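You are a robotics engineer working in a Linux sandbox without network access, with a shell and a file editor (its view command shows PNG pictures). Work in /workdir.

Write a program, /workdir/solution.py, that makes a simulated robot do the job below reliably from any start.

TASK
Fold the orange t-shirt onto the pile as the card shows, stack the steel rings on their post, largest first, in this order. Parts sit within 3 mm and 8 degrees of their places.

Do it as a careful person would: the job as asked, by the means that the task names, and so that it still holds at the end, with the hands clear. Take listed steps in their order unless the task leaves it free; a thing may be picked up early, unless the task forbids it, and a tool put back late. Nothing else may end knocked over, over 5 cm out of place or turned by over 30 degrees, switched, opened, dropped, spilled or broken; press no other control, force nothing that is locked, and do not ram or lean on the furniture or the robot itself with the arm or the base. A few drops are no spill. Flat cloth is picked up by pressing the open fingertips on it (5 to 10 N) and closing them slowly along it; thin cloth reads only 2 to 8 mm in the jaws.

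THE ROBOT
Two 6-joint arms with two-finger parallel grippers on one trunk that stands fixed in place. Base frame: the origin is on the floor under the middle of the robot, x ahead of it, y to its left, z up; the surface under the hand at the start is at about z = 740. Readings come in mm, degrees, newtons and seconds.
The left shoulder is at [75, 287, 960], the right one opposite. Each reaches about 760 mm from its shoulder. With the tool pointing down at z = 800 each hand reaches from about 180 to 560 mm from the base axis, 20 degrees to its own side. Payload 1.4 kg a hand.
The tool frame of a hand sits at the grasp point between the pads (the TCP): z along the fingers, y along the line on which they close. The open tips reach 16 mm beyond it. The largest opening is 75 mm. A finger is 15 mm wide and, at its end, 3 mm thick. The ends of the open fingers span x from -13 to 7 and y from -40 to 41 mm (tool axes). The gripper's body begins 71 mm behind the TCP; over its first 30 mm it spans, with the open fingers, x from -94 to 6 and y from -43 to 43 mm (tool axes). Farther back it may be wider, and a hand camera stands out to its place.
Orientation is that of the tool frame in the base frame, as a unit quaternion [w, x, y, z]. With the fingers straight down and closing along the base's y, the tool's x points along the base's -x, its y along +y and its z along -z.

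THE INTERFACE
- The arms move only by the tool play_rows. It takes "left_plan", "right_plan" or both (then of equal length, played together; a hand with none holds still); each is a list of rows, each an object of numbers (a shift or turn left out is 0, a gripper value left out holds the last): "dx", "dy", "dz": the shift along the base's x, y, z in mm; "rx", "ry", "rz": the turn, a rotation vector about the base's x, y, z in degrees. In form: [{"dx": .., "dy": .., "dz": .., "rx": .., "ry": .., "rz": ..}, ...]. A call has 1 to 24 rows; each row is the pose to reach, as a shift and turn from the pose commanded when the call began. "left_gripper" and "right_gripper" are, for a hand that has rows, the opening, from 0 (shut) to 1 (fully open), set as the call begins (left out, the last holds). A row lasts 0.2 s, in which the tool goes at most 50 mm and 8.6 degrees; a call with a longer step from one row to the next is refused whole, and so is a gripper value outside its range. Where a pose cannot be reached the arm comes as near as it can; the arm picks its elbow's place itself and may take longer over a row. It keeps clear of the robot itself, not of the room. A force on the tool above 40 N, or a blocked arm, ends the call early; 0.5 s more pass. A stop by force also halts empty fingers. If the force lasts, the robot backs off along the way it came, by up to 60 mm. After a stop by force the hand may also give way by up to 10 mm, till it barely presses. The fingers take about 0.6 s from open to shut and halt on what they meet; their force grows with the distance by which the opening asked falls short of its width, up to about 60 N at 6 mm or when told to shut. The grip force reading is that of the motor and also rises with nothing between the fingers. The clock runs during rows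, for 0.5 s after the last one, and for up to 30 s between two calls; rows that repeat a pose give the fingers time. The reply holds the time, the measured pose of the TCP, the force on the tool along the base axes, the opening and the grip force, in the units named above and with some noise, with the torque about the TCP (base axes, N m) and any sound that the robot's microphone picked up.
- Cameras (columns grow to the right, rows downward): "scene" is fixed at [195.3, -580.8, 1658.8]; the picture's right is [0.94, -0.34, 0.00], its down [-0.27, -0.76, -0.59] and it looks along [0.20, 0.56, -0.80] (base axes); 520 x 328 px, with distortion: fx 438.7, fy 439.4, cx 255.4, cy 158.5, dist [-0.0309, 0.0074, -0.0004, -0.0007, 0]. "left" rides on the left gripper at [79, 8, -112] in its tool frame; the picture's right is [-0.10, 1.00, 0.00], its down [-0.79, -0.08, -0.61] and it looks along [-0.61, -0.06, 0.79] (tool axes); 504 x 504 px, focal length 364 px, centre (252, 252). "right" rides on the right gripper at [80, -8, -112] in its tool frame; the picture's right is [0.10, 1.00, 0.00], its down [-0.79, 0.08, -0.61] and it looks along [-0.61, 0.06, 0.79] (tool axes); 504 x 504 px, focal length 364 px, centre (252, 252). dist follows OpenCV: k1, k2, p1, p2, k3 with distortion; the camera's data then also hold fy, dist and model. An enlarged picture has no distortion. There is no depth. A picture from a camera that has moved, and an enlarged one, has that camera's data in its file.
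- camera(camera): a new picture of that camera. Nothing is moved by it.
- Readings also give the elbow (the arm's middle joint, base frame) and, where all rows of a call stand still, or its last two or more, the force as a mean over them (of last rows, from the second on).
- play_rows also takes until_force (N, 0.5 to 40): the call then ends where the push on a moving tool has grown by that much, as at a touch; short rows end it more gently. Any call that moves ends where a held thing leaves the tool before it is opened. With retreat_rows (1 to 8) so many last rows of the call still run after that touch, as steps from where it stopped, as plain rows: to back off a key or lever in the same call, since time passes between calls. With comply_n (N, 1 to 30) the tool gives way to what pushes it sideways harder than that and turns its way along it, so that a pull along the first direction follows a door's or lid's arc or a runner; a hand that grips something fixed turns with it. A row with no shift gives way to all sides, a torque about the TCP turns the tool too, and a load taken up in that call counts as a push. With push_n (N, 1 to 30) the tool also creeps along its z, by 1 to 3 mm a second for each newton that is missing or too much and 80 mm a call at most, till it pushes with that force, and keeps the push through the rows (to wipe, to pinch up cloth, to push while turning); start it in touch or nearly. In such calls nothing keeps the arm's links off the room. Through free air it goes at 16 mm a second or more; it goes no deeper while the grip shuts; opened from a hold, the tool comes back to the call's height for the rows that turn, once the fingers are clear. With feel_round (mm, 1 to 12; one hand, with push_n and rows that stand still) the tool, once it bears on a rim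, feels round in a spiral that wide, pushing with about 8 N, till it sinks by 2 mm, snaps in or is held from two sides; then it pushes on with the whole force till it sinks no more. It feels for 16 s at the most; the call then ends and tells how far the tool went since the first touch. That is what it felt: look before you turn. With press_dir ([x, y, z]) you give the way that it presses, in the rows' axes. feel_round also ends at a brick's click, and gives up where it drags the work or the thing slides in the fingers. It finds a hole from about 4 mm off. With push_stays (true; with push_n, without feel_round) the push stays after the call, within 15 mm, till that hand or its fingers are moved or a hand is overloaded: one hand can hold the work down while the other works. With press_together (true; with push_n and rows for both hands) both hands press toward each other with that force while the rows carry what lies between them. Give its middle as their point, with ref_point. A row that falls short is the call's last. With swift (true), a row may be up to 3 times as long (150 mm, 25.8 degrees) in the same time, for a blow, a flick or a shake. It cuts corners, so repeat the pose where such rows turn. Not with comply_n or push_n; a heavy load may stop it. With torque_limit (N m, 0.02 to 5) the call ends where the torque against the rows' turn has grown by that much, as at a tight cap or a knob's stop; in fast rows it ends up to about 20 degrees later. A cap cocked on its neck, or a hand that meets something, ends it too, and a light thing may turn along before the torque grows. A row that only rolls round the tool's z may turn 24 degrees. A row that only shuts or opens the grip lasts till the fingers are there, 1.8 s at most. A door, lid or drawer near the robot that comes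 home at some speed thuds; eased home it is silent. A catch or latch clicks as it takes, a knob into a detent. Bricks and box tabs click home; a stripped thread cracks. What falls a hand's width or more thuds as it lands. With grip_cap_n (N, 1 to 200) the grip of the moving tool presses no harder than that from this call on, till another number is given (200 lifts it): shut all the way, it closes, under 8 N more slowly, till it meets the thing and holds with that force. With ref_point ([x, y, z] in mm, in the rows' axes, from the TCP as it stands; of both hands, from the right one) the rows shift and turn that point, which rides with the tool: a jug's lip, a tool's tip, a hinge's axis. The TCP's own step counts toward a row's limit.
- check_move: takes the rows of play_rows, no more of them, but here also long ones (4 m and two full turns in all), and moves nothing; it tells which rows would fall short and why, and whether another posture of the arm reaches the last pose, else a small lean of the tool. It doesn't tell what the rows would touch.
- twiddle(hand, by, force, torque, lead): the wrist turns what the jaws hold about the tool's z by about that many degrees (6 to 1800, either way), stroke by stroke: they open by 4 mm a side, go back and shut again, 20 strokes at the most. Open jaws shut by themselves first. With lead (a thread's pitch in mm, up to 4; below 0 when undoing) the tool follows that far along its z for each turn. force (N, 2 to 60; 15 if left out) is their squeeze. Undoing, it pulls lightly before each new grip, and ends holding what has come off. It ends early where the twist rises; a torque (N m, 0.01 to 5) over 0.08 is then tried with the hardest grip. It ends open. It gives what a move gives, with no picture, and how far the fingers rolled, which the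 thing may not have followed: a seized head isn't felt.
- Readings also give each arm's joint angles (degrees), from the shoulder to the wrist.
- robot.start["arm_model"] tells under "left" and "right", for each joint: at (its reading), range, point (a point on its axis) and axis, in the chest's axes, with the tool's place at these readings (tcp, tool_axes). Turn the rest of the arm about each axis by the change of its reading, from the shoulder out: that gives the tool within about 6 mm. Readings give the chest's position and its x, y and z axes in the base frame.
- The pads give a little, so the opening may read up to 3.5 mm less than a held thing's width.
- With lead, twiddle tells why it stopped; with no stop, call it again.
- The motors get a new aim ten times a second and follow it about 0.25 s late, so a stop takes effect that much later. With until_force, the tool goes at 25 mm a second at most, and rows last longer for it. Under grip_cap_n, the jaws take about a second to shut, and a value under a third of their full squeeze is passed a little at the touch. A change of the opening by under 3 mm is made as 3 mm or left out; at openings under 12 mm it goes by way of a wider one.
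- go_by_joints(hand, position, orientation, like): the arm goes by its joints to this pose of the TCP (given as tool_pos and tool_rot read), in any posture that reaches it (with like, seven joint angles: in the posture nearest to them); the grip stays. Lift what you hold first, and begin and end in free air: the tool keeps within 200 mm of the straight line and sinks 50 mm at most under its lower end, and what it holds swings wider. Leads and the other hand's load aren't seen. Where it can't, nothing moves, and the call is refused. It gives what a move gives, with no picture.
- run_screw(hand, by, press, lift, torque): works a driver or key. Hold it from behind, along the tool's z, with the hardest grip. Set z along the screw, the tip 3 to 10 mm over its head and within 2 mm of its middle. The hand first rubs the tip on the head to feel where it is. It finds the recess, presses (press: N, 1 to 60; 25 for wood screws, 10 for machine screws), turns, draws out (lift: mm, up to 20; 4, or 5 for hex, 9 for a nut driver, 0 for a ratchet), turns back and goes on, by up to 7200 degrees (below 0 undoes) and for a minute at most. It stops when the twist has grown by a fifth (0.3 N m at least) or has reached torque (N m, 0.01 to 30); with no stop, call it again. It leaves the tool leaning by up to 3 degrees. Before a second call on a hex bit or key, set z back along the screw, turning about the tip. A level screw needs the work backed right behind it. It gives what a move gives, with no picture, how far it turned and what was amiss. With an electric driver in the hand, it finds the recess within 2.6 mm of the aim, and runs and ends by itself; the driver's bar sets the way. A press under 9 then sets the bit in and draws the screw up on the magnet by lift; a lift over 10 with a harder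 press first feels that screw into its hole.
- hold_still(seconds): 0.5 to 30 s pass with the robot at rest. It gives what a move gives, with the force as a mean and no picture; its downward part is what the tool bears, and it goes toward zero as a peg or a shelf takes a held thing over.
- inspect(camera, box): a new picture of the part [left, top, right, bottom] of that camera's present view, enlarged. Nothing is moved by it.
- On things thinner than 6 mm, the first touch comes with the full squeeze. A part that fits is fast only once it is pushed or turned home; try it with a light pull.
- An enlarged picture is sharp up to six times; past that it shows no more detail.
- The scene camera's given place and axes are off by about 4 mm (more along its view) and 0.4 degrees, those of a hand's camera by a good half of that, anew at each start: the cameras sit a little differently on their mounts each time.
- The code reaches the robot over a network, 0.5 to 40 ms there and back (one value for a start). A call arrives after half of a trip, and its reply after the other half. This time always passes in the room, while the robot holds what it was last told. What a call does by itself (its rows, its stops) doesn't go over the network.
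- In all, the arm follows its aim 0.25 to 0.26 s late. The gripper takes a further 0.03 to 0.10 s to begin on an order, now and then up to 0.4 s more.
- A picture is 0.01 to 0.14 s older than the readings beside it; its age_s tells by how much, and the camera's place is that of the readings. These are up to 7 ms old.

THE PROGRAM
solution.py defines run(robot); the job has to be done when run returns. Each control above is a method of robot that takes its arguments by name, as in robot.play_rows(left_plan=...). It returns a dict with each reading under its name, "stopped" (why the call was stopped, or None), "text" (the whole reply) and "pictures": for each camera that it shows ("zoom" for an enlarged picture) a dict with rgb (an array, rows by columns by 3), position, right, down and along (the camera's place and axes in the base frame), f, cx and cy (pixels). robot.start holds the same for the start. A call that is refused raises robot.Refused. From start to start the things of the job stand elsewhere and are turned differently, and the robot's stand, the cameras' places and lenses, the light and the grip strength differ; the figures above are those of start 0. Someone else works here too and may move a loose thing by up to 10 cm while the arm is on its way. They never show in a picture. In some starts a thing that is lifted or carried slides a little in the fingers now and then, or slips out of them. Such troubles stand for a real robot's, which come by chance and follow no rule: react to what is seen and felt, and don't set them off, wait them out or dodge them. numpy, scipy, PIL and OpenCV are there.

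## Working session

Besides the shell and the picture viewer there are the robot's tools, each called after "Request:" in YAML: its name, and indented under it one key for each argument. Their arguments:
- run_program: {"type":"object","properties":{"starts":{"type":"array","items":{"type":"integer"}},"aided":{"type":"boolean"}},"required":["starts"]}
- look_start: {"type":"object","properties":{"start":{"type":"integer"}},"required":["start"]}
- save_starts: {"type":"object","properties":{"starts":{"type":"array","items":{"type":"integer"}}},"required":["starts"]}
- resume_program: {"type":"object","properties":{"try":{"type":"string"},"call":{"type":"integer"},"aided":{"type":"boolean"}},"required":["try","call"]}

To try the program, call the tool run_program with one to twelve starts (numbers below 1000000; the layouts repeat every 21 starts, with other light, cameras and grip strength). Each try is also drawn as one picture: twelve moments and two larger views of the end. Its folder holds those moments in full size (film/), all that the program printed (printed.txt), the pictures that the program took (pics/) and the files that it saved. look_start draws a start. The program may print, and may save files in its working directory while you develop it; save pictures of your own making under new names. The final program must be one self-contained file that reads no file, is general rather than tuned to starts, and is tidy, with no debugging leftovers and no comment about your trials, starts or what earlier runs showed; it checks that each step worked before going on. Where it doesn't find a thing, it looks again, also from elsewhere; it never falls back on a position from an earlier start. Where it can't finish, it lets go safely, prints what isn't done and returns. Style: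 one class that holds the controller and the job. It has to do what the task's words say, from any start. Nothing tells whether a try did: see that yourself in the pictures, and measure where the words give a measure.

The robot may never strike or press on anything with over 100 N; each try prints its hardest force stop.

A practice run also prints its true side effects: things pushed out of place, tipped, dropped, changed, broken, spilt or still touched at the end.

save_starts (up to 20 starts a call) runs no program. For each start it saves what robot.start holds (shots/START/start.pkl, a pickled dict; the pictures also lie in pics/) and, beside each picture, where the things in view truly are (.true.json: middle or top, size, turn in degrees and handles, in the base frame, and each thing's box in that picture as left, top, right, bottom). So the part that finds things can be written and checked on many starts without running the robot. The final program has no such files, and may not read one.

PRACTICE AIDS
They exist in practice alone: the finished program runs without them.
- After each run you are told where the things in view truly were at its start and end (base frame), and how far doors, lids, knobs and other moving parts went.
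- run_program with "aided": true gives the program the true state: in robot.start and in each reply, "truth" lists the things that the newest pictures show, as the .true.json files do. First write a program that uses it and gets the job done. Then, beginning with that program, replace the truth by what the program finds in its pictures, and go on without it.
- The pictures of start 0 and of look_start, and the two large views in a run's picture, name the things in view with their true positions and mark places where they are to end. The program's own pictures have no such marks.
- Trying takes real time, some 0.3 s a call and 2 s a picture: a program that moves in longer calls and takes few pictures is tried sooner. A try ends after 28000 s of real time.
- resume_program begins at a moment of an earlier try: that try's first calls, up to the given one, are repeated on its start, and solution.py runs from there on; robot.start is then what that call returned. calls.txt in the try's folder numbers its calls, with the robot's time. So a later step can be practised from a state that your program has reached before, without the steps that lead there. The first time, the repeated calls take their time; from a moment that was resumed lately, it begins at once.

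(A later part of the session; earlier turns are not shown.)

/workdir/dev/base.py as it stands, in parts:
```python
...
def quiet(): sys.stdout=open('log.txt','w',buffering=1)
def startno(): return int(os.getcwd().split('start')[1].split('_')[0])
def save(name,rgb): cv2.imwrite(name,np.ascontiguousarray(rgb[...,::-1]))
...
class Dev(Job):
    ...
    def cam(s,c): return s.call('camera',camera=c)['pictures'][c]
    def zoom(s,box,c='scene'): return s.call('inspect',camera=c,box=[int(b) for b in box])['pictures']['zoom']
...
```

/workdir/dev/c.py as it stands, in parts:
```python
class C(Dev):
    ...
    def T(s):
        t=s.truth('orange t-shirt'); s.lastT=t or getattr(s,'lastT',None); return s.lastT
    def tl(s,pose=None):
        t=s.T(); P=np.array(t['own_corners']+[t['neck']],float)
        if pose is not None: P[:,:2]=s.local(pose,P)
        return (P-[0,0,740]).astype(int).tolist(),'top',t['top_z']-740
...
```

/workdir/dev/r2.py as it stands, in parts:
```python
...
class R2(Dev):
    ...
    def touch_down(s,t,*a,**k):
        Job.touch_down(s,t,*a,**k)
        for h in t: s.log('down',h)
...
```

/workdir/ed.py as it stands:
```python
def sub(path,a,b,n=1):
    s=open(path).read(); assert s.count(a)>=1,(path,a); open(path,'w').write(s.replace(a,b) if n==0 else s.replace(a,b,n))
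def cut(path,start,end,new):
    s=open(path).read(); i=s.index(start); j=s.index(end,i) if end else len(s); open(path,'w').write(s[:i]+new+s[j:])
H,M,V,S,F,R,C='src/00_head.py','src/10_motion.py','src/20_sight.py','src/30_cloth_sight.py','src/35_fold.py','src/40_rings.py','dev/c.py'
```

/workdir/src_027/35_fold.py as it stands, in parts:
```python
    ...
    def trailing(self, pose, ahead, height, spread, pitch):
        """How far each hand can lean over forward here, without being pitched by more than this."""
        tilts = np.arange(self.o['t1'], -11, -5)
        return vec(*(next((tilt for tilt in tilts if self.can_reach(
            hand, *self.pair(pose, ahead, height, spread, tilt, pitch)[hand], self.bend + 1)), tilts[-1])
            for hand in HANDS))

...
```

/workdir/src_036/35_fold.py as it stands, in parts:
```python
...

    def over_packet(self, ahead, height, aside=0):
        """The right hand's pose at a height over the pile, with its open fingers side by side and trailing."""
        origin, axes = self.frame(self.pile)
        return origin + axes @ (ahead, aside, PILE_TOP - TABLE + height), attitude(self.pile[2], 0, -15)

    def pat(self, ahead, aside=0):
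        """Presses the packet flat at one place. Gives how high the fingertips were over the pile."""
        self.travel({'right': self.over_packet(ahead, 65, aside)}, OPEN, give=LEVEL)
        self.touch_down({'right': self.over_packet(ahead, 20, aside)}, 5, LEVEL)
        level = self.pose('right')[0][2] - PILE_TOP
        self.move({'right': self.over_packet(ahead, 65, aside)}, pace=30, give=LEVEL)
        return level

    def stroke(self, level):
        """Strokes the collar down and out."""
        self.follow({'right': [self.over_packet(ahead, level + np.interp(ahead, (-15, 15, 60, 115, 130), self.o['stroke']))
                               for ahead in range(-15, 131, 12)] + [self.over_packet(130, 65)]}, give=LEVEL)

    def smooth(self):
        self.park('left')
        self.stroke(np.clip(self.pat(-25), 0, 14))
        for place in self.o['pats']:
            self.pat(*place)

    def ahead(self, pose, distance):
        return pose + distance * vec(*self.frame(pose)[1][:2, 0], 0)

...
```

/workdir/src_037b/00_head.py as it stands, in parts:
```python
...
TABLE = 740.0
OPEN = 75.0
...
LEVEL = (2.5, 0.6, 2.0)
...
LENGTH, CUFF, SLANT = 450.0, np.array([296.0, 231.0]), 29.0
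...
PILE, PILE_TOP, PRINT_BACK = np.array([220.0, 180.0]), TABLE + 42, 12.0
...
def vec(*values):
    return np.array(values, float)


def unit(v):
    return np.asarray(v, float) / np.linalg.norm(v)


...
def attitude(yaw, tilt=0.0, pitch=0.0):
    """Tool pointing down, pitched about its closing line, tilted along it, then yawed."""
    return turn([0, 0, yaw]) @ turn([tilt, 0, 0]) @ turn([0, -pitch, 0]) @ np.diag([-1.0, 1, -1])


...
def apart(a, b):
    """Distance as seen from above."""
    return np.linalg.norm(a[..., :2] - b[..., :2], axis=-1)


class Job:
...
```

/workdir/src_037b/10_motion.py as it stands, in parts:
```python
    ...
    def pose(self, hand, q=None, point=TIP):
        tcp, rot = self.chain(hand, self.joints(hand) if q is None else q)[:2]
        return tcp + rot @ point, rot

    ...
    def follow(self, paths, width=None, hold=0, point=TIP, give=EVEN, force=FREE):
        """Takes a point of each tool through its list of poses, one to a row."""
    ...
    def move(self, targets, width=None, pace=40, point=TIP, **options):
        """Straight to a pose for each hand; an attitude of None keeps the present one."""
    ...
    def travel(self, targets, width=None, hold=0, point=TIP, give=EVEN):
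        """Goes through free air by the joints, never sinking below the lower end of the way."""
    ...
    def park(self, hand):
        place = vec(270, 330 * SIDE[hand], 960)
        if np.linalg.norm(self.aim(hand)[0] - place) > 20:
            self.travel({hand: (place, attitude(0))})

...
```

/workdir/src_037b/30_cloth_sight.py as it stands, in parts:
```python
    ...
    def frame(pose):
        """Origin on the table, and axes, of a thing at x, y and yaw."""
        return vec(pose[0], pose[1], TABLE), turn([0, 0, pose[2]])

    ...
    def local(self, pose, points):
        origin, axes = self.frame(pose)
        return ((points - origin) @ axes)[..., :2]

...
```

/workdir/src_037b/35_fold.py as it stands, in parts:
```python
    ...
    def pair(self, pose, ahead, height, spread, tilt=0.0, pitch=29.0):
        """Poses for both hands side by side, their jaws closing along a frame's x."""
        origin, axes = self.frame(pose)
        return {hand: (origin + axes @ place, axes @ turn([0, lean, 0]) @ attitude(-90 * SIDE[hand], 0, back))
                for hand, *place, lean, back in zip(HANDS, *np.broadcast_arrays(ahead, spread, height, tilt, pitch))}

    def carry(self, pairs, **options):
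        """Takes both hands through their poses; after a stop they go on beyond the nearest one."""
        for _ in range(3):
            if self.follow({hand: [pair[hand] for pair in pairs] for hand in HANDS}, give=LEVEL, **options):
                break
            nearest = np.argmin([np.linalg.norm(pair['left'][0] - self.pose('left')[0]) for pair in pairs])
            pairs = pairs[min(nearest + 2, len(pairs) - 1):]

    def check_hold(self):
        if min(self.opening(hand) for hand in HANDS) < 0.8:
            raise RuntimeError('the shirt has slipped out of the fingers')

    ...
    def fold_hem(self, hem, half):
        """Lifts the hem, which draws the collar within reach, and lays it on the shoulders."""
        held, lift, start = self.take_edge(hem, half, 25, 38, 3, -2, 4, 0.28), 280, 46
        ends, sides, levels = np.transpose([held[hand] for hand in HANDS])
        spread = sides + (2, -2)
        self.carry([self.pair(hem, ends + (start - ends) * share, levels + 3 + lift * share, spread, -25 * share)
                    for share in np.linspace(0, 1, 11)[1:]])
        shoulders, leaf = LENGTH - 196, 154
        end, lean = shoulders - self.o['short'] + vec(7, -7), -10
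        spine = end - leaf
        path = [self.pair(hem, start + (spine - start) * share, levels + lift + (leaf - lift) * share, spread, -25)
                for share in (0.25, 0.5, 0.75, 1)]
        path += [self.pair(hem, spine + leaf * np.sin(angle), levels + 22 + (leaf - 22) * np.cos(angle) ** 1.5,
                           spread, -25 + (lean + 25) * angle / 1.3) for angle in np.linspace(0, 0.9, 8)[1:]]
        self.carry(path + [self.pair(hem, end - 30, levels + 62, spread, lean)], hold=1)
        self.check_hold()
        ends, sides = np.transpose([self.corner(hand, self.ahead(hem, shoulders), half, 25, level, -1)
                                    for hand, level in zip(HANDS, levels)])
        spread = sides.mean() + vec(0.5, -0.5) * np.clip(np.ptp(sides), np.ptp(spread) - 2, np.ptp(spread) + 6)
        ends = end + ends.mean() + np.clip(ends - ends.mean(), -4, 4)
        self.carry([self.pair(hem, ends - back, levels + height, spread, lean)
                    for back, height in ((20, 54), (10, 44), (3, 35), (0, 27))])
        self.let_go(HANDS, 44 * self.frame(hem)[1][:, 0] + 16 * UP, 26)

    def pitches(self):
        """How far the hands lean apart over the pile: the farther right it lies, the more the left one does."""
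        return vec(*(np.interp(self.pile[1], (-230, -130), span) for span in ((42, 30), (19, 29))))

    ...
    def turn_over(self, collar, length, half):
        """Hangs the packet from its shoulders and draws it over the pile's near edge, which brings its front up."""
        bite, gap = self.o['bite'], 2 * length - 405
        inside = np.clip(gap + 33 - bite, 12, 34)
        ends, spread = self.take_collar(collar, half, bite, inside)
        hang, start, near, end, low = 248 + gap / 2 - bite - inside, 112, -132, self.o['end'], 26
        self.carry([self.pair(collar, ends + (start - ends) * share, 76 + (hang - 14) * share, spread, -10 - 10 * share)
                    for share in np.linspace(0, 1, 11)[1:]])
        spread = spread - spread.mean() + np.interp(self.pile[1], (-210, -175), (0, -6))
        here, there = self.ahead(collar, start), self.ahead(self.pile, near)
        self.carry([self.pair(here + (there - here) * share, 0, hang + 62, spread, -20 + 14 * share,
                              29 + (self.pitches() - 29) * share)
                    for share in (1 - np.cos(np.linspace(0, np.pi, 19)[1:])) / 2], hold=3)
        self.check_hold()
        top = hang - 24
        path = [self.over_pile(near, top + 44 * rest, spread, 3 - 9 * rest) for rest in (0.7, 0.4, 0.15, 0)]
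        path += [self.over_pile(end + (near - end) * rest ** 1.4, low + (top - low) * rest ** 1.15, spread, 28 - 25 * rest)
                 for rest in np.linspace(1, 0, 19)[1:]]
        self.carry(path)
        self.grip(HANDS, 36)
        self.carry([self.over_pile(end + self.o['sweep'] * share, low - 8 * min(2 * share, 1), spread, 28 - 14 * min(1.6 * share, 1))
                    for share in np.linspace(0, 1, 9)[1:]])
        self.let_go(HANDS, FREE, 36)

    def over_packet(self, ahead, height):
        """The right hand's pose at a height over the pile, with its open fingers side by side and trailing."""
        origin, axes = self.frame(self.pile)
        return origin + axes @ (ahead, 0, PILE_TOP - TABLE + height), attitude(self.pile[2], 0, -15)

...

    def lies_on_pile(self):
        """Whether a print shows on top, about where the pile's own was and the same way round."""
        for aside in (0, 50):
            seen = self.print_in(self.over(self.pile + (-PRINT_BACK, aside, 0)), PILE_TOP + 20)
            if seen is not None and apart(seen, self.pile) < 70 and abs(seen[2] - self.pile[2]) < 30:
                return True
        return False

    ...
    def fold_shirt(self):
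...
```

View /workdir/pics/m.png

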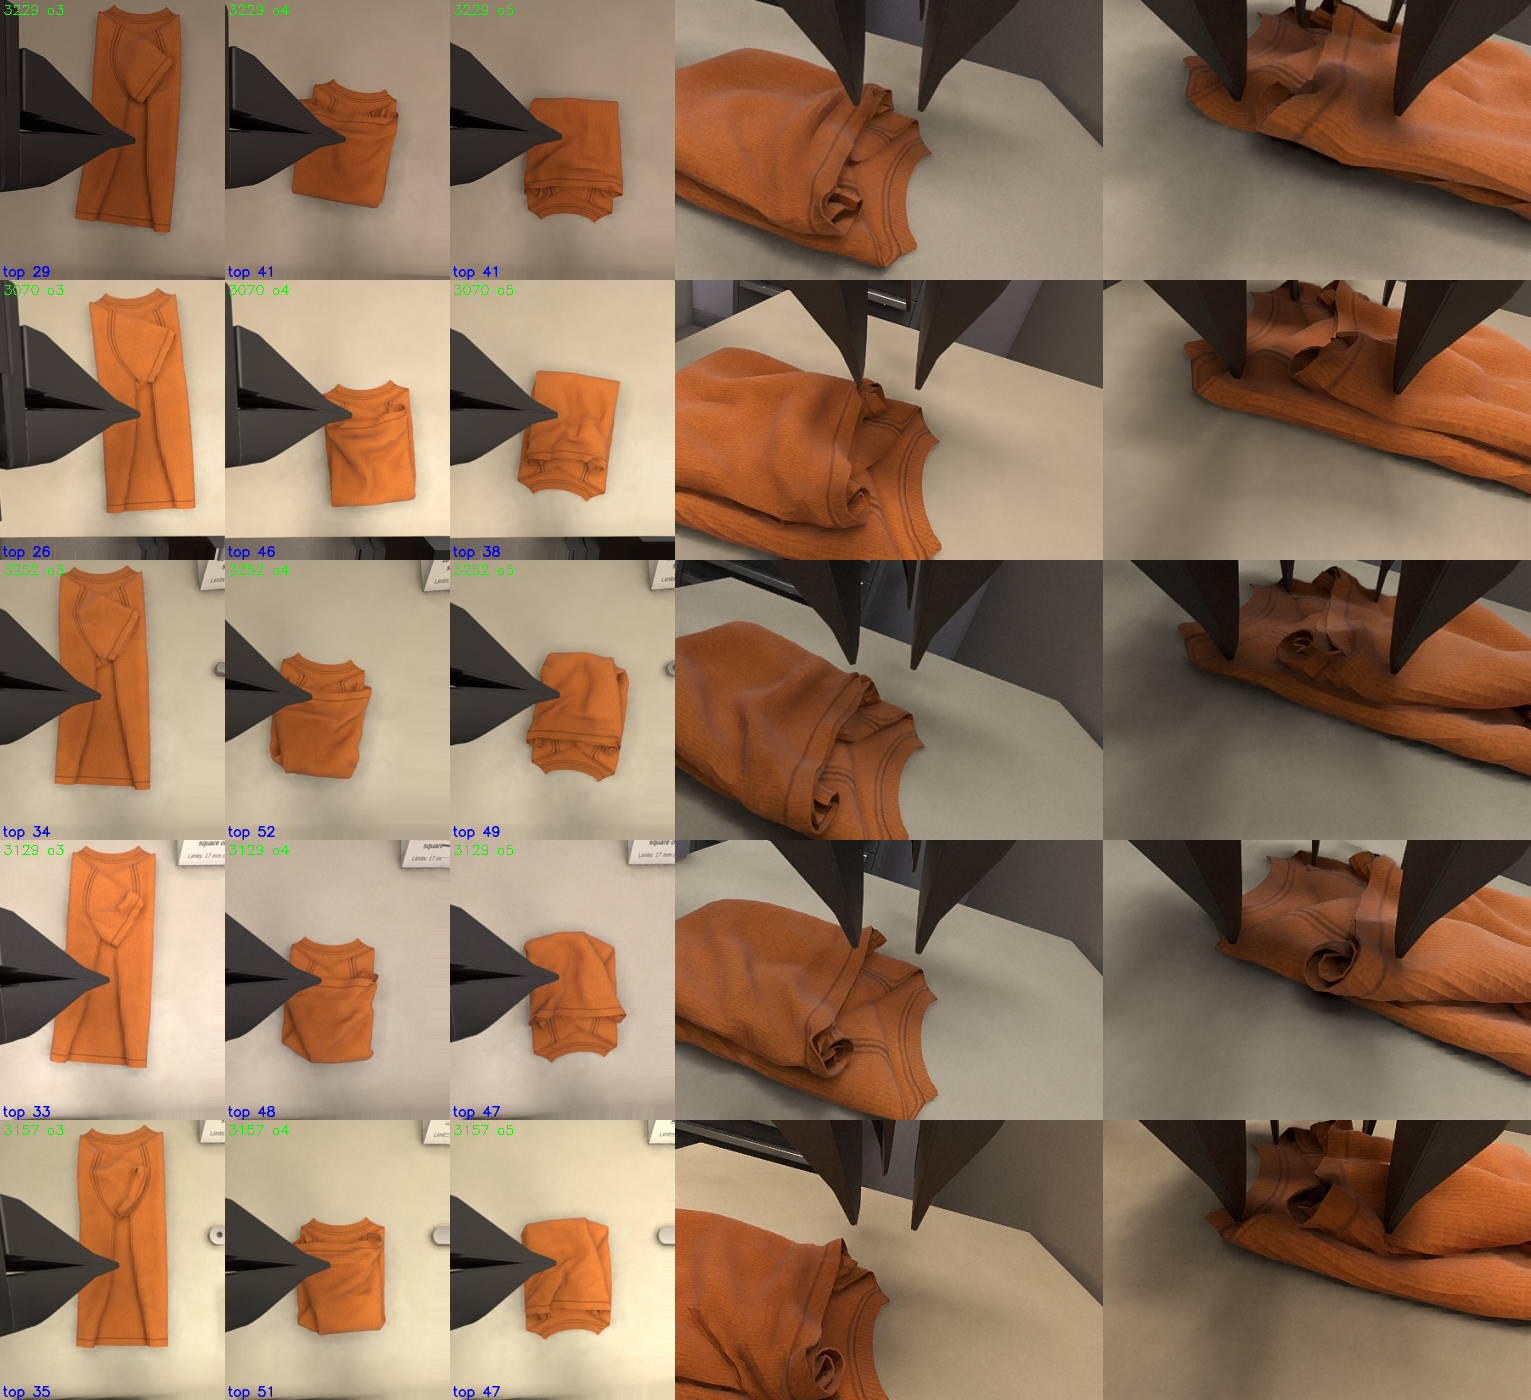

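```bash
cd /workdir && cp -r src src_040 && python3 - <<'E'
import sys; sys.path.insert(0,'/workdir')
from ed import *
cut(F,"        shoulders, leaf = LENGTH - 196, 154","        self.check_hold()\n        ends, sides = np.transpose([self.corner",'''        shoulders, lean = LENGTH - 196, -10
        end = shoulders - self.o['short'] + vec(7, -7)
        self.lay_hem(hem, start, lift, end, levels, spread, lean)
''')
sub(F,"    def pitches(self):",'''    def lay_hem(self, hem, start, lift, end, levels, spread, lean):
        leaf, run, power = self.o['hem']
        spine = end - run
        path = [self.pair(hem, start + (spine - start) * share, levels + lift + (leaf - lift) * share, spread, -25)
                for share in (0.25, 0.5, 0.75, 1)]
        path += [self.pair(hem, spine + run * np.sin(angle), levels + 22 + (leaf - 22) * np.cos(angle) ** power,
                           spread, -25 + (lean + 25) * angle / 1.3) for angle in np.linspace(0, 0.9, 8)[1:]]
        self.carry(path + [self.pair(hem, end - 30, levels + 62, spread, lean)], hold=1)

    def pitches(self):''')
sub(F,"rest ** 1.4, low + (top - low) * rest ** 1.15","rest ** self.o['pu'], low + (top - low) * rest ** self.o['ph']")
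cut(F,"    def over_packet(self","    def lies_on_pile",'''    def over_packet(self, ahead, height, aside=0):
        """The right hand's pose at a height over the pile, with its open fingers side by side and trailing."""
        origin, axes = self.frame(self.pile)
        return origin + axes @ (ahead, aside, PILE_TOP - TABLE + height), attitude(self.pile[2], 0, -15)

    def pat(self, ahead, aside=0):
        """Presses the packet flat at one place. Gives how high the fingertips were over the pile."""
        self.travel({'right': self.over_packet(ahead, 60, aside)}, OPEN, give=LEVEL)
        self.touch_down({'right': self.over_packet(ahead, 20, aside)}, 5, LEVEL)
        level = self.pose('right')[0][2] - PILE_TOP
        self.move({'right': self.over_packet(ahead, 60, aside)}, pace=30, give=LEVEL)
        return level

    def stroke(self, level):
        """Strokes the collar down and out."""
        heights = (0, 25, 55, 105, 120), (38, 27, 13, 8, 13)
        path = [self.over_packet(ahead, level + np.interp(ahead, *heights)) for ahead in range(0, 121, 12)]
        self.follow({'right': path + [self.over_packet(120, 60)]}, give=LEVEL)

    def smooth(self):
        self.park('left')
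        self.stroke(np.clip(self.pat(-30), 0, 14))
        for place in ((55, 0), (-92, 0), (-65, 36), (-65, -36)):
            self.pat(*place)

''')
E
sed -n '/def fold_hem/,/def pitches/p' src/35_fold.py
cat > dev/c4.py <<'E'

import traceback
HEMS=dict(A=(154,154,1.5),B=(185,170,1.2),C=(205,120,1.2),D=(178,140,1.0))
def loss(t):
    C=np.array(t['corners']); O=np.array(t['own_corners']); n=np.array(t['neck'])
    d=np.linalg.norm(C[:,:2]-n[:2],axis=1); F=C[np.argsort(-d)[:2]]; e=unit(F[1,:2]-F[0,:2]); u=np.array([-e[1],e[0]]); u*=np.sign((n[:2]-F[0,:2])@u)
    a=(n[:2]-F[0,:2])@u; h=((O[:2,:2]-F[0,:2])@u).mean(); return f"neck {a:.0f} hem {h:.0f} loss {434-a-h:.0f} wide {apart(F[0],F[1]):.0f}"
class G(C):
    def lay_hem(s,hem,start,lift,end,levels,spread,lean):
        for i in range(4):
            name='ABCD'[(s.kk+i)%4]; s.o['hem']=HEMS[name]
            Job.lay_hem(s,hem,start,lift,end,levels,spread,lean)
            if i<3: Job.carry(s,[s.pair(hem,end-b,levels+h,spread,lean) for b,h in ((20,54),(10,44),(3,35),(0,27))])
            save(f'f{name}.png',s.zoom((0,0,260,164))['rgb']); s.cam('left'); t=s.T()
            print('HEM',i,name,loss(t),'shoulders',s.tl(hem)[0][4][0]+16,'fold',np.sort(s.local(hem,np.array(t['corners']))[:,0])[:2])
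            if i<3: Job.carry(s,[s.pair(hem,end+(start-end)*np.sin(a),levels+27+(lift-27)*f,spread,lean-15*f) for f in np.linspace(0,1,11)[1:] for a in [f*np.pi/2]],hold=1)
    def lies_on_pile(s):
        C.lies_on_pile(s); raise RuntimeError('stop')
def run(robot):
    quiet(); b=G(robot); k=b.kk=startno()//21%12
    b.o=dict(short=92,bite=75,end=18,sweep=98,**[dict(pu=1.4,ph=1.15),dict(pu=1.8,ph=1.0),dict(pu=2.2,ph=0.92)][k%3]); print(b.o)
    try:
        b.fold_shirt()
    except RuntimeError as e: print(e)
    except Exception: print(traceback.format_exc())
    print('END',b.state['clock'],time.time()-b.t0)
E
./mkc.sh dev/r2.py dev/c4.py; cat fk.py | head -20
```

```text
    def fold_hem(self, hem, half):
        """Lifts the hem, which draws the collar within reach, and lays it on the shoulders."""
        held, lift, start = self.take_edge(hem, half, 25, 38, 3, -2, 4, 0.28), 280, 46
        ends, sides, levels = np.transpose([held[hand] for hand in HANDS])
        spread = sides + (2, -2)
        self.carry([self.pair(hem, ends + (start - ends) * share, levels + 3 + lift * share, spread, -25 * share)
                    for share in np.linspace(0, 1, 11)[1:]])
        shoulders, lean = LENGTH - 196, -10
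        end = shoulders - self.o['short'] + vec(7, -7)
        self.lay_hem(hem, start, lift, end, levels, spread, lean)
        self.check_hold()
        ends, sides = np.transpose([self.corner(hand, self.ahead(hem, shoulders), half, 25, level, -1)
                                    for hand, level in zip(HANDS, levels)])
        spread = sides.mean() + vec(0.5, -0.5) * np.clip(np.ptp(sides), np.ptp(spread) - 2, np.ptp(spread) + 6)
        ends = end + ends.mean() + np.clip(ends - ends.mean(), -4, 4)
        self.carry([self.pair(hem, ends - back, levels + height, spread, lean)
                    for back, height in ((20, 54), (10, 44), (3, 35), (0, 27))])
        self.let_go(HANDS, 44 * self.frame(hem)[1][:, 0] + 16 * UP, 26)

    def lay_hem(self, hem, start, lift, end, levels, spread, lean):
        leaf, run, power = self.o['hem']
        spine = end - run
        path = [self.pair(hem, start + (spine - start) * share, levels + lift + (leaf - lift) * share, spread, -25)
                for share in (0.25, 0.5, 0.75, 1)]
        path += [self.pair(hem, spine + run * np.sin(angle), levels + 22 + (leaf - 22) * np.cos(angle) ** power,
                           spread, -25 + (lean + 25) * angle / 1.3) for angle in np.linspace(0, 0.9, 8)[1:]]
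        self.carry(path + [self.pair(hem, end - 30, levels + 62, spread, lean)], hold=1)

    def pitches(self):
import cv2
def pic(s,c):
    if c=='scene':
        p=dict(st['pictures']['scene']); return p
    j=s.j; tcp,rot=s.p[c]; sg=S.SIDE[c]
    ax=rot@np.array([[-.1*sg,1,0],[-.79,-.08*sg,-.61],[-.61,-.06*sg,.79]]).T; eye=tcp+rot@[79,8*sg,-112]
    im=np.full((504,504,3),190,np.uint8); v=dict(eye=eye,axes=ax,f=364,centre=np.array([251.5,251.5]))
    t=[t for t in st['truth'] if t['name']=='orange t-shirt'][0]; C=np.array(t['own_corners']); o=(C[0]+C[1])/2; yaw=S.heading(t['neck']-o)
    s.nb=getattr(s,'nb',0)+(c=='left' and tcp[2]>1000)
    out=S.SHIRT if s.nb<3 else S.BOX*[440,185]+[220,0] if s.nb<5 else S.BOX*[225,185]+[170,-70]
    uv=np.dstack(np.meshgrid(np.arange(504.),np.arange(504.))); G=j.ground(v,uv,743); P=j.local([o[0],o[1],yaw],G)
    m=cv2.fillPoly(np.zeros((1000,1000),np.uint8),[np.int32(out+300)],1); m=cv2.remap(m,np.float32(P[...,0]+300),np.float32(P[...,1]+300),0)
    im[m>0]=(230,120,50)
    G=j.ground(v,uv,782); P=j.local([290,-150,3],G)
    if c=='right' or tcp[1]<-20:
        im[(abs(P[...,0])<110)&(abs(P[...,1])<90)]=(230,120,50); Q=P+[12,0]; im[(np.hypot(Q[...,0],Q[...,1])<36)&(Q[...,0]*Q[...,1]>0)]=(250,220,60)
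    return dict(rgb=im,position=eye,right=ax[:,0],down=ax[:,1],along=ax[:,2],f=364,cx=252,cy=252)
R.camera=lambda s,camera: dict(s.st,stopped=None,pictures={camera:pic(s,camera)})
R.inspect=lambda s,camera,box: dict(s.st,stopped=None,pictures={'zoom':pic(s,camera)})
pr=R.play_rows
```

```bash
cd /workdir && timeout 500 python3 fake.py 3 /workdir/fk.py 2>&1 | tail -5; grep -E "HEM|Trace|Error|stop|END|pat" /tmp/f_start3/log.txt | cut -c1-200 | tail -15; python3 -c "
L=[18,3,13,7,2,4,5,8,11,16,19,1]; print([3276+21*k+l for k,l in enumerate(L)], 3276//21%12)"
```

```text
HEM 0 A neck 434 hem -0 loss 0 wide 333 shoulders 449 fold [-0.3 -0.2]
HEM 1 B neck 434 hem -0 loss 0 wide 333 shoulders 449 fold [-0.3 -0.2]
HEM 2 C neck 434 hem -0 loss 0 wide 333 shoulders 449 fold [-0.3 -0.2]
HEM 3 D neck 434 hem -0 loss 0 wide 333 shoulders 449 fold [-0.3 -0.2]
  pat (-30,) -39 top -32.0 [[-120, 587], [-98, 255], [253, 192], [219, 696]] neck [324, 450, 2]
  pat (55, 0) -39 top -32.0 [[-120, 587], [-98, 255], [253, 192], [219, 696]] neck [324, 450, 2]
  pat (-92, 0) -39 top -32.0 [[-120, 587], [-98, 255], [253, 192], [219, 696]] neck [324, 450, 2]
  pat (-65, 36) -39 top -32.0 [[-120, 587], [-98, 255], [253, 192], [219, 696]] neck [324, 450, 2]
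  pat (-65, -36) -39 top -32.0 [[-120, 587], [-98, 255], [253, 192], [219, 696]] neck [324, 450, 2]
stop
END 401.2 21.956051111221313
[3294, 3300, 3331, 3346, 3362, 3385, 3407, 3431, 3455, 3481, 3505, 3508] 0
```

Request:
run_program:
  starts: [3294,3300,3331,3346,3362,3385,3407,3431,3455,3481,3505,3508]
  aided: true

```text
start 3294: the program ran to its end; ended at 299 s after 205 calls; force stops 0; side effects: none; picture: runs/041_start3294/film.png
truly, at the start (base frame, mm): orange t-shirt middle [429.0, 319.0, 742.0], its own corners (two of the hem, then the upper outer ends) [[205.0, 143.0, 742.0], [191.0, 475.0, 742.0], [533.0, 576.0, 743.0], [555.0, 72.0, 743.0]], the middle of its top edge [632.0, 328.0, 742.0], 100% lying open; large ballast ring middle [500.0, -172.0, 746.0], turned -149.0 degrees; medium ballast ring middle [581.0, -50.0, 746.0], turned 150.0 degrees; small ballast ring middle [587.0, -274.0, 746.0], turned 142.0 degrees; tiny ballast ring middle [490.0, 4.0, 746.0], turned -142.0 degrees; brown carton left bottom flap middle [250.0, -560.0, 748.0], turned to 0.0 degrees (shut 90.0, open 0.0); probe box middle [230.0, -360.0, 755.0], turned -87.0 degrees; gauge block box middle [320.0, -360.0, 754.0], turned -94.0 degrees; brown carton left wall middle [335.0, -560.0, 748.0], turned to 2.0 degrees (shut 90.0, open 0.0); brown carton front bottom flap middle [246.0, -595.0, 742.0], turned to 0.0 degrees (shut 90.0, open 0.0); brown carton middle [335.0, -595.0, 742.0], turned -90.0 degrees; load cell box middle [410.0, -360.0, 760.0], turned -85.0 degrees; brown carton left top flap middle [420.0, -560.0, 748.0], turned to 0.0 degrees (shut 90.0, open 0.0); folded orange t-shirt middle [295.0, -117.0, 771.0], turned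 -96.0 degrees; folded orange t-shirt middle [305.0, -120.0, 750.0], turned -99.0 degrees; brown carton front top flap middle [424.0, -595.0, 742.0], turned to 0.0 degrees (shut 90.0, open 0.0)
truly, at the end (base frame, mm): orange t-shirt middle [284.0, -135.0, 792.0], its own corners (two of the hem, then the upper outer ends) [[402.0, -81.0, 803.0], [389.0, -202.0, 798.0], [303.0, -74.0, 791.0], [280.0, -199.0, 795.0]], the middle of its top edge [370.0, -135.0, 787.0], 28% lying open; large ballast ring middle [500.0, -172.0, 746.0], turned -149.0 degrees; medium ballast ring middle [581.0, -50.0, 746.0], turned 150.0 degrees; small ballast ring middle [587.0, -274.0, 746.0], turned 142.0 degrees; tiny ballast ring middle [490.0, 4.0, 746.0], turned -142.0 degrees; folded orange t-shirt middle [295.0, -117.0, 771.0], turned -96.0 degrees; folded orange t-shirt middle [305.0, -120.0, 750.0], turned -99.0 degrees; probe box middle [230.0, -360.0, 755.0], turned -87.0 degrees; gauge block box middle [320.0, -360.0, 754.0], turned -94.0 degrees; load cell box middle [410.0, -360.0, 760.0], turned -85.0 degrees; brown carton left bottom flap middle [250.0, -560.0, 748.0], turned to 0.0 degrees (shut 90.0, open 0.0); brown carton left wall middle [335.0, -560.0, 748.0], turned to 2.0 degrees (shut 90.0, open 0.0); address label middle [560.0, -380.0, 815.0], turned -90.0 degrees; brown carton front bottom flap middle [246.0, -595.0, 742.0], turned to 0.0 degrees (shut 90.0, open 0.0); brown carton left top flap middle [420.0, -560.0, 748.0], turned to 0.0 degrees (shut 90.0, open 0.0); brown carton middle [335.0, -595.0, 742.0], turned -90.0 degrees
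truly, parts that move: brown carton left bottom flap turns from 90 (shut) to 0 (open) degrees: 0 at the start, 0 to 0 on the way, 0 at the end; brown carton left wall turns from 90 (shut) to 0 (open) degrees: 2 at the start, 2 to 2 on the way, 2 at the end; brown carton front bottom flap turns from 90 (shut) to 0 (open) degrees: 0 at the start, 0 to 0 on the way, 0 at the end; brown carton left top flap turns from 90 (shut) to 0 (open) degrees: 0 at the start, 0 to 0 on the way, 0 at the end; brown carton front top flap turns from 90 (shut) to 0 (open) degrees: 0 at the start, 0 to 0 on the way, 0 at the end; brown carton back bottom flap turns from 90 (shut) to 0 (open) degrees: 0 at the start, 0 to 0 on the way, 0 at the end; brown carton back top flap turns from 90 (shut) to 0 (open) degrees: 0 at the start, 0 to 0 on the way, 0 at the end

start 3300: the program ran to its end; ended at 286 s after 205 calls; force stops 0; side effects: none; picture: runs/041_start3300/film.png
truly, at the start (base frame, mm): orange t-shirt middle [422.0, 296.0, 742.0], its own corners (two of the hem, then the upper outer ends) [[202.0, 114.0, 742.0], [180.0, 446.0, 742.0], [519.0, 555.0, 743.0], [553.0, 51.0, 743.0]], the middle of its top edge [624.0, 309.0, 742.0], 100% lying open; large ballast ring middle [537.0, -164.0, 746.0], turned -82.0 degrees; medium ballast ring middle [558.0, -43.0, 746.0], turned 98.0 degrees; small ballast ring middle [642.0, -273.0, 746.0], turned 107.0 degrees; tiny ballast ring middle [483.0, -242.0, 746.0], turned 168.0 degrees; brown carton left bottom flap middle [250.0, -560.0, 748.0], turned to 0.0 degrees (shut 90.0, open 0.0); probe box middle [230.0, -360.0, 755.0], turned -87.0 degrees; brown carton left wall middle [335.0, -560.0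, 748.0], turned to 2.0 degrees (shut 90.0, open 0.0); brown carton front bottom flap middle [246.0, -595.0, 742.0], turned to 0.0 degrees (shut 90.0, open 0.0); gauge block box middle [320.0, -360.0, 754.0], turned -94.0 degrees; brown carton middle [335.0, -595.0, 742.0], turned -90.0 degrees; brown carton left top flap middle [420.0, -560.0, 748.0], turned to 0.0 degrees (shut 90.0, open 0.0); load cell box middle [410.0, -360.0, 760.0], turned -85.0 degrees; folded orange t-shirt middle [300.0, -141.0, 771.0], turned -90.0 degrees; brown carton front top flap middle [424.0, -595.0, 742.0], turned to 0.0 degrees (shut 90.0, open 0.0); folded orange t-shirt middle [310.0, -138.0, 750.0], turned -93.0 degrees
truly, at the end (base frame, mm): orange t-shirt middle [304.0, -141.0, 795.0], its own corners (two of the hem, then the upper outer ends) [[403.0, -118.0, 786.0], [387.0, -178.0, 793.0], [341.0, -81.0, 797.0], [348.0, -175.0, 797.0]], the middle of its top edge [409.0, -145.0, 783.0], 25% lying open; large ballast ring middle [537.0, -164.0, 746.0], turned -82.0 degrees; medium ballast ring middle [558.0, -43.0, 746.0], turned 98.0 degrees; small ballast ring middle [642.0, -273.0, 746.0], turned 107.0 degrees; tiny ballast ring middle [483.0, -242.0, 746.0], turned 168.0 degrees; probe box middle [230.0, -360.0, 755.0], turned -87.0 degrees; folded orange t-shirt middle [300.0, -141.0, 771.0], turned -90.0 degrees; folded orange t-shirt middle [310.0, -138.0, 750.0], turned -93.0 degrees; gauge block box middle [320.0, -360.0, 754.0], turned -94.0 degrees; load cell box middle [410.0, -360.0, 760.0], turned -85.0 degrees; brown carton left bottom flap middle [250.0, -560.0, 748.0], turned to 0.0 degrees (shut 90.0, open 0.0); brown carton left wall middle [335.0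, -560.0, 748.0], turned to 2.0 degrees (shut 90.0, open 0.0); address label middle [560.0, -380.0, 815.0], turned -90.0 degrees; brown carton front bottom flap middle [246.0, -595.0, 742.0], turned to 0.0 degrees (shut 90.0, open 0.0); brown carton left top flap middle [420.0, -560.0, 748.0], turned to 0.0 degrees (shut 90.0, open 0.0); brown carton middle [335.0, -595.0, 742.0], turned -90.0 degrees
truly, parts that move: brown carton left bottom flap turns from 90 (shut) to 0 (open) degrees: 0 at the start, 0 to 0 on the way, 0 at the end; brown carton left wall turns from 90 (shut) to 0 (open) degrees: 2 at the start, 2 to 2 on the way, 2 at the end; brown carton front bottom flap turns from 90 (shut) to 0 (open) degrees: 0 at the start, 0 to 0 on the way, 0 at the end; brown carton left top flap turns from 90 (shut) to 0 (open) degrees: 0 at the start, 0 to 0 on the way, 0 at the end; brown carton front top flap turns from 90 (shut) to 0 (open) degrees: 0 at the start, 0 to 0 on the way, 0 at the end; brown carton back bottom flap turns from 90 (shut) to 0 (open) degrees: 0 at the start, 0 to 0 on the way, 0 at the end; brown carton back wall turns from 90 (shut) to 0 (open) degrees: 178 at the start, 178 to 178 on the way, 178 at the end; brown carton back top flap turns from 90 (shut) to 0 (open) degrees: 0 at the start, 0 to 0 on the way, 0 at the end

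start 3331: the program ran to its end; ended at 306 s after 205 calls; force stops 0; side effects: none; picture: runs/041_start3331/film.png
truly, at the start (base frame, mm): orange t-shirt middle [422.0, 263.0, 742.0], its own corners (two of the hem, then the upper outer ends) [[208.0, 74.0, 742.0], [175.0, 406.0, 742.0], [512.0, 525.0, 743.0], [561.0, 23.0, 743.0]], the middle of its top edge [624.0, 282.0, 742.0], 100% lying open; large ballast ring middle [539.0, -214.0, 746.0], turned 6.0 degrees; medium ballast ring middle [605.0, -102.0, 746.0], turned -100.0 degrees; small ballast ring middle [545.0, -324.0, 746.0], turned 140.0 degrees; tiny ballast ring middle [471.0, -325.0, 746.0], turned -75.0 degrees; folded orange t-shirt middle [295.0, -171.0, 771.0], turned -89.0 degrees; folded orange t-shirt middle [305.0, -167.0, 750.0], turned -92.0 degrees; gauge block box middle [320.0, -410.0, 754.0], turned -94.0 degrees; load cell box middle [410.0, -410.0, 760.0], turned -85.0 degrees; address label middle [560.0, -430.0, 815.0], turned -90.0 degrees; label feeder middle [586.0, -430.0, 777.0], turned -90.0 degrees; folding card middle [738.0, -195.0, 834.0], turned -88.0 degrees
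truly, at the end (base frame, mm): orange t-shirt middle [281.0, -179.0, 794.0], its own corners (two of the hem, then the upper outer ends) [[388.0, -134.0, 798.0], [375.0, -238.0, 789.0], [289.0, -122.0, 792.0], [298.0, -231.0, 808.0]], the middle of its top edge [382.0, -176.0, 798.0], 26% lying open; large ballast ring middle [539.0, -214.0, 746.0], turned 6.0 degrees; medium ballast ring middle [605.0, -102.0, 746.0], turned -100.0 degrees; small ballast ring middle [545.0, -324.0, 746.0], turned 140.0 degrees; tiny ballast ring middle [471.0, -325.0, 746.0], turned -75.0 degrees; folded orange t-shirt middle [295.0, -171.0, 771.0], turned -89.0 degrees; folded orange t-shirt middle [305.0, -167.0, 750.0], turned -92.0 degrees; probe box middle [230.0, -410.0, 755.0], turned -87.0 degrees; gauge block box middle [320.0, -410.0, 754.0], turned -94.0 degrees; load cell box middle [410.0, -410.0, 760.0], turned -85.0 degrees; address label middle [560.0, -430.0, 815.0], turned -90.0 degrees; brown carton left bottom flap middle [250.0, -610.0, 748.0], turned to 0.0 degrees (shut 90.0, open 0.0); brown carton left wall middle [335.0, -610.0, 748.0], turned to 2.0 degrees (shut 90.0, open 0.0); label feeder middle [586.0, -430.0, 777.0], turned -90.0 degrees; brown carton left top flap middle [420.0, -610.0, 748.0], turned to 0.0 degrees (shut 90.0, open 0.0); brown carton front bottom flap middle [246.0, -645.0, 742.0], turned to 0.0 degrees (shut 90.0, open 0.0)
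truly, parts that move: brown carton left top flap turns from 90 (shut) to 0 (open) degrees: 0 at the start, 0 to 0 on the way, 0 at the end; brown carton left wall turns from 90 (shut) to 0 (open) degrees: 2 at the start, 2 to 2 on the way, 2 at the end; brown carton left bottom flap turns from 90 (shut) to 0 (open) degrees: 0 at the start, 0 to 0 on the way, 0 at the end; brown carton front bottom flap turns from 90 (shut) to 0 (open) degrees: 0 at the start, 0 to 0 on the way, 0 at the end

start 3346: the program ran to its end; ended at 304 s after 216 calls; force stops 0; side effects: none; picture: runs/041_start3346/film.png
truly, at the start (base frame, mm): orange t-shirt middle [421.0, 270.0, 742.0], its own corners (two of the hem, then the upper outer ends) [[202.0, 88.0, 742.0], [178.0, 420.0, 742.0], [518.0, 530.0, 743.0], [553.0, 27.0, 743.0]], the middle of its top edge [623.0, 285.0, 742.0], 100% lying open; large ballast ring middle [614.0, -129.0, 746.0], turned -100.0 degrees; medium ballast ring middle [569.0, -46.0, 746.0], turned 90.0 degrees; small ballast ring middle [477.0, 10.0, 746.0], turned 97.0 degrees; tiny ballast ring middle [400.0, -273.0, 746.0], turned -11.0 degrees; folded orange t-shirt middle [287.0, -106.0, 771.0], turned -88.0 degrees; folded orange t-shirt middle [298.0, -101.0, 750.0], turned -90.0 degrees; gauge block box middle [320.0, -360.0, 754.0], turned -94.0 degrees; load cell box middle [410.0, -360.0, 760.0], turned -85.0 degrees; address label middle [560.0, -380.0, 815.0], turned -90.0 degrees; label feeder middle [586.0, -380.0, 777.0], turned -90.0 degrees
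truly, at the end (base frame, mm): orange t-shirt middle [266.0, -96.0, 797.0], its own corners (two of the hem, then the upper outer ends) [[362.0, -51.0, 787.0], [362.0, -124.0, 789.0], [284.0, -35.0, 795.0], [307.0, -96.0, 798.0]], the middle of its top edge [353.0, -89.0, 798.0], 22% lying open; large ballast ring middle [614.0, -129.0, 746.0], turned -100.0 degrees; medium ballast ring middle [569.0, -46.0, 746.0], turned 90.0 degrees; small ballast ring middle [477.0, 10.0, 746.0], turned 97.0 degrees; tiny ballast ring middle [400.0, -273.0, 746.0], turned -11.0 degrees; probe box middle [230.0, -360.0, 755.0], turned -87.0 degrees; gauge block box middle [320.0, -360.0, 754.0], turned -94.0 degrees; folded orange t-shirt middle [287.0, -106.0, 771.0], turned -88.0 degrees; folded orange t-shirt middle [298.0, -101.0, 750.0], turned -90.0 degrees; load cell box middle [410.0, -360.0, 760.0], turned -85.0 degrees; brown carton left bottom flap middle [250.0, -560.0, 748.0], turned to 0.0 degrees (shut 90.0, open 0.0); brown carton left wall middle [335.0, -560.0, 748.0], turned to 2.0 degrees (shut 90.0, open 0.0); address label middle [560.0, -380.0, 815.0], turned -90.0 degrees; brown carton front bottom flap middle [246.0, -595.0, 742.0], turned to 0.0 degrees (shut 90.0, open 0.0); brown carton left top flap middle [420.0, -560.0, 748.0], turned to 0.0 degrees (shut 90.0, open 0.0); brown carton middle [335.0, -595.0, 742.0], turned -90.0 degrees
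truly, parts that move: brown carton left bottom flap turns from 90 (shut) to 0 (open) degrees: 0 at the start, 0 to 0 on the way, 0 at the end; brown carton front bottom flap turns from 90 (shut) to 0 (open) degrees: 0 at the start, 0 to 0 on the way, 0 at the end; brown carton back bottom flap turns from 90 (shut) to 0 (open) degrees: 0 at the start, 0 to 0 on the way, 0 at the end; brown carton left top flap turns from 90 (shut) to 0 (open) degrees: 0 at the start, 0 to 0 on the way, 0 at the end; brown carton front top flap turns from 90 (shut) to 0 (open) degrees: 0 at the start, 0 to 0 on the way, 0 at the end; brown carton left wall turns from 90 (shut) to 0 (open) degrees: 2 at the start, 2 to 2 on the way, 2 at the end

start 3362: the program ran to its end; ended at 291 s after 203 calls; force stops 0; side effects: none; picture: runs/041_start3362/film.png
truly, at the start (base frame, mm): orange t-shirt middle [416.0, 297.0, 742.0], its own corners (two of the hem, then the upper outer ends) [[206.0, 103.0, 742.0], [166.0, 434.0, 742.0], [499.0, 561.0, 743.0], [561.0, 60.0, 743.0]], the middle of its top edge [617.0, 322.0, 742.0], 100% lying open; large ballast ring middle [490.0, -164.0, 746.0], turned -93.0 degrees; medium ballast ring middle [565.0, -47.0, 746.0], turned 99.0 degrees; small ballast ring middle [403.0, 33.0, 746.0], turned -107.0 degrees; tiny ballast ring middle [533.0, -235.0, 746.0], turned 107.0 degrees; folded orange t-shirt middle [288.0, -162.0, 771.0], turned -86.0 degrees; folded orange t-shirt middle [300.0, -155.0, 750.0], turned -88.0 degrees; gauge block box middle [320.0, -360.0, 754.0], turned -94.0 degrees; load cell box middle [410.0, -360.0, 760.0], turned -85.0 degrees; address label middle [560.0, -380.0, 815.0],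 turned -90.0 degrees; label feeder middle [586.0, -380.0, 777.0], turned -90.0 degrees
truly, at the end (base frame, mm): orange t-shirt middle [284.0, -169.0, 794.0], its own corners (two of the hem, then the upper outer ends) [[354.0, -80.0, 795.0], [383.0, -197.0, 790.0], [311.0, -119.0, 788.0], [307.0, -164.0, 790.0]], the middle of its top edge [388.0, -148.0, 785.0], 26% lying open; large ballast ring middle [490.0, -164.0, 746.0], turned -93.0 degrees; medium ballast ring middle [565.0, -47.0, 746.0], turned 99.0 degrees; small ballast ring middle [403.0, 33.0, 746.0], turned -107.0 degrees; tiny ballast ring middle [533.0, -235.0, 746.0], turned 107.0 degrees; probe box middle [230.0, -360.0, 755.0], turned -87.0 degrees; folded orange t-shirt middle [300.0, -155.0, 750.0], turned -88.0 degrees; folded orange t-shirt middle [288.0, -162.0, 771.0], turned -86.0 degrees; gauge block box middle [320.0, -360.0, 754.0], turned -94.0 degrees; load cell box middle [410.0, -360.0, 760.0], turned -85.0 degrees; brown carton left bottom flap middle [250.0, -560.0, 748.0], turned to 0.0 degrees (shut 90.0, open 0.0); brown carton left wall middle [335.0, -560.0, 748.0], turned to 2.0 degrees (shut 90.0, open 0.0); address label middle [560.0, -380.0, 815.0], turned -90.0 degrees; brown carton front bottom flap middle [246.0, -595.0, 742.0], turned to 0.0 degrees (shut 90.0, open 0.0); brown carton left top flap middle [420.0, -560.0, 748.0], turned to 0.0 degrees (shut 90.0, open 0.0); brown carton middle [335.0, -595.0, 742.0], turned -90.0 degrees
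truly, parts that move: brown carton left top flap turns from 90 (shut) to 0 (open) degrees: 0 at the start, 0 to 0 on the way, 0 at the end; brown carton front top flap turns from 90 (shut) to 0 (open) degrees: 0 at the start, 0 to 0 on the way, 0 at the end; brown carton left wall turns from 90 (shut) to 0 (open) degrees: 2 at the start, 2 to 2 on the way, 2 at the end; brown carton left bottom flap turns from 90 (shut) to 0 (open) degrees: 0 at the start, 0 to 0 on the way, 0 at the end; brown carton front bottom flap turns from 90 (shut) to 0 (open) degrees: 0 at the start, 0 to 0 on the way, 0 at the end

start 3385: the program ran to its end; ended at 295 s after 206 calls; force stops 0; side effects: none; picture: runs/041_start3385/film.png
truly, at the start (base frame, mm): orange t-shirt middle [446.0, 179.0, 742.0], its own corners (two of the hem, then the upper outer ends) [[228.0, -4.0, 742.0], [203.0, 328.0, 742.0], [542.0, 440.0, 743.0], [580.0, -64.0, 743.0]], the middle of its top edge [648.0, 195.0, 742.0], 100% lying open; large ballast ring middle [530.0, -280.0, 746.0], turned -90.0 degrees; medium ballast ring middle [640.0, -117.0, 746.0], turned 70.0 degrees; small ballast ring middle [604.0, -238.0, 746.0], turned 67.0 degrees; tiny ballast ring middle [541.0, -379.0, 746.0], turned 68.0 degrees; folded orange t-shirt middle [341.0, -236.0, 771.0], turned -87.0 degrees; folded orange t-shirt middle [352.0, -230.0, 750.0], turned -90.0 degrees; probe box middle [280.0, -460.0, 755.0], turned -87.0 degrees; gauge block box middle [370.0, -460.0, 754.0], turned -94.0 degrees; load cell box middle [460.0, -460.0, 760.0], turned -85.0 degrees; address label middle [610.0, -480.0, 815.0], turned -90.0 degrees
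truly, at the end (base frame, mm): orange t-shirt middle [341.0, -228.0, 795.0], its own corners (two of the hem, then the upper outer ends) [[424.0, -214.0, 799.0], [412.0, -274.0, 789.0], [382.0, -153.0, 790.0], [352.0, -288.0, 797.0]], the middle of its top edge [447.0, -213.0, 787.0], 24% lying open; large ballast ring middle [530.0, -280.0, 746.0], turned -90.0 degrees; medium ballast ring middle [640.0, -117.0, 746.0], turned 70.0 degrees; small ballast ring middle [604.0, -238.0, 746.0], turned 67.0 degrees; tiny ballast ring middle [541.0, -379.0, 746.0], turned 68.0 degrees; folded orange t-shirt middle [341.0, -236.0, 771.0], turned -87.0 degrees; folded orange t-shirt middle [352.0, -230.0, 750.0], turned -90.0 degrees; probe box middle [280.0, -460.0, 755.0], turned -87.0 degrees; gauge block box middle [370.0, -460.0, 754.0], turned -94.0 degrees; load cell box middle [460.0, -460.0, 760.0], turned -85.0 degrees; brown carton left bottom flap middle [300.0, -660.0, 748.0], turned to 0.0 degrees (shut 90.0, open 0.0); address label middle [610.0, -480.0, 815.0], turned -90.0 degrees; brown carton left wall middle [385.0, -660.0, 748.0], turned to 2.0 degrees (shut 90.0, open 0.0); label feeder middle [636.0, -480.0, 777.0], turned -90.0 degrees; brown carton left top flap middle [470.0, -660.0, 748.0], turned to 0.0 degrees (shut 90.0, open 0.0); brown carton middle [385.0, -695.0, 742.0], turned -90.0 degrees
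truly, parts that move: brown carton left wall turns from 90 (shut) to 0 (open) degrees: 2 at the start, 2 to 2 on the way, 2 at the end; brown carton left top flap turns from 90 (shut) to 0 (open) degrees: 0 at the start, 0 to 0 on the way, 0 at the end; brown carton front top flap turns from 90 (shut) to 0 (open) degrees: 0 at the start, 0 to 0 on the way, 0 at the end; brown carton left bottom flap turns from 90 (shut) to 0 (open) degrees: 0 at the start, 0 to 0 on the way, 0 at the end

start 3407: the program ran to its end; ended at 290 s after 202 calls; force stops 1, the hardest at 40 N; side effects: none; picture: runs/041_start3407/film.png
truly, at the start (base frame, mm): orange t-shirt middle [458.0, 316.0, 742.0], its own corners (two of the hem, then the upper outer ends) [[232.0, 142.0, 742.0], [221.0, 475.0, 742.0], [565.0, 572.0, 743.0], [581.0, 68.0, 743.0]], the middle of its top edge [661.0, 323.0, 742.0], 100% lying open; large ballast ring middle [480.0, -180.0, 746.0], turned -90.0 degrees; medium ballast ring middle [602.0, -74.0, 746.0], turned 22.0 degrees; small ballast ring middle [553.0, -213.0, 746.0], turned 129.0 degrees; tiny ballast ring middle [671.0, -269.0, 746.0], turned 53.0 degrees; folded orange t-shirt middle [285.0, -98.0, 771.0], turned -88.0 degrees; folded orange t-shirt middle [295.0, -94.0, 750.0], turned -91.0 degrees; gauge block box middle [320.0, -360.0, 754.0], turned -94.0 degrees; probe box middle [230.0, -360.0, 755.0], turned -87.0 degrees; load cell box middle [410.0, -360.0, 760.0], turned -85.0 degrees; address label middle [560.0, -380.0, 815.0], turned -90.0 degrees; label feeder middle [586.0, -380.0, 777.0], turned -90.0 degrees
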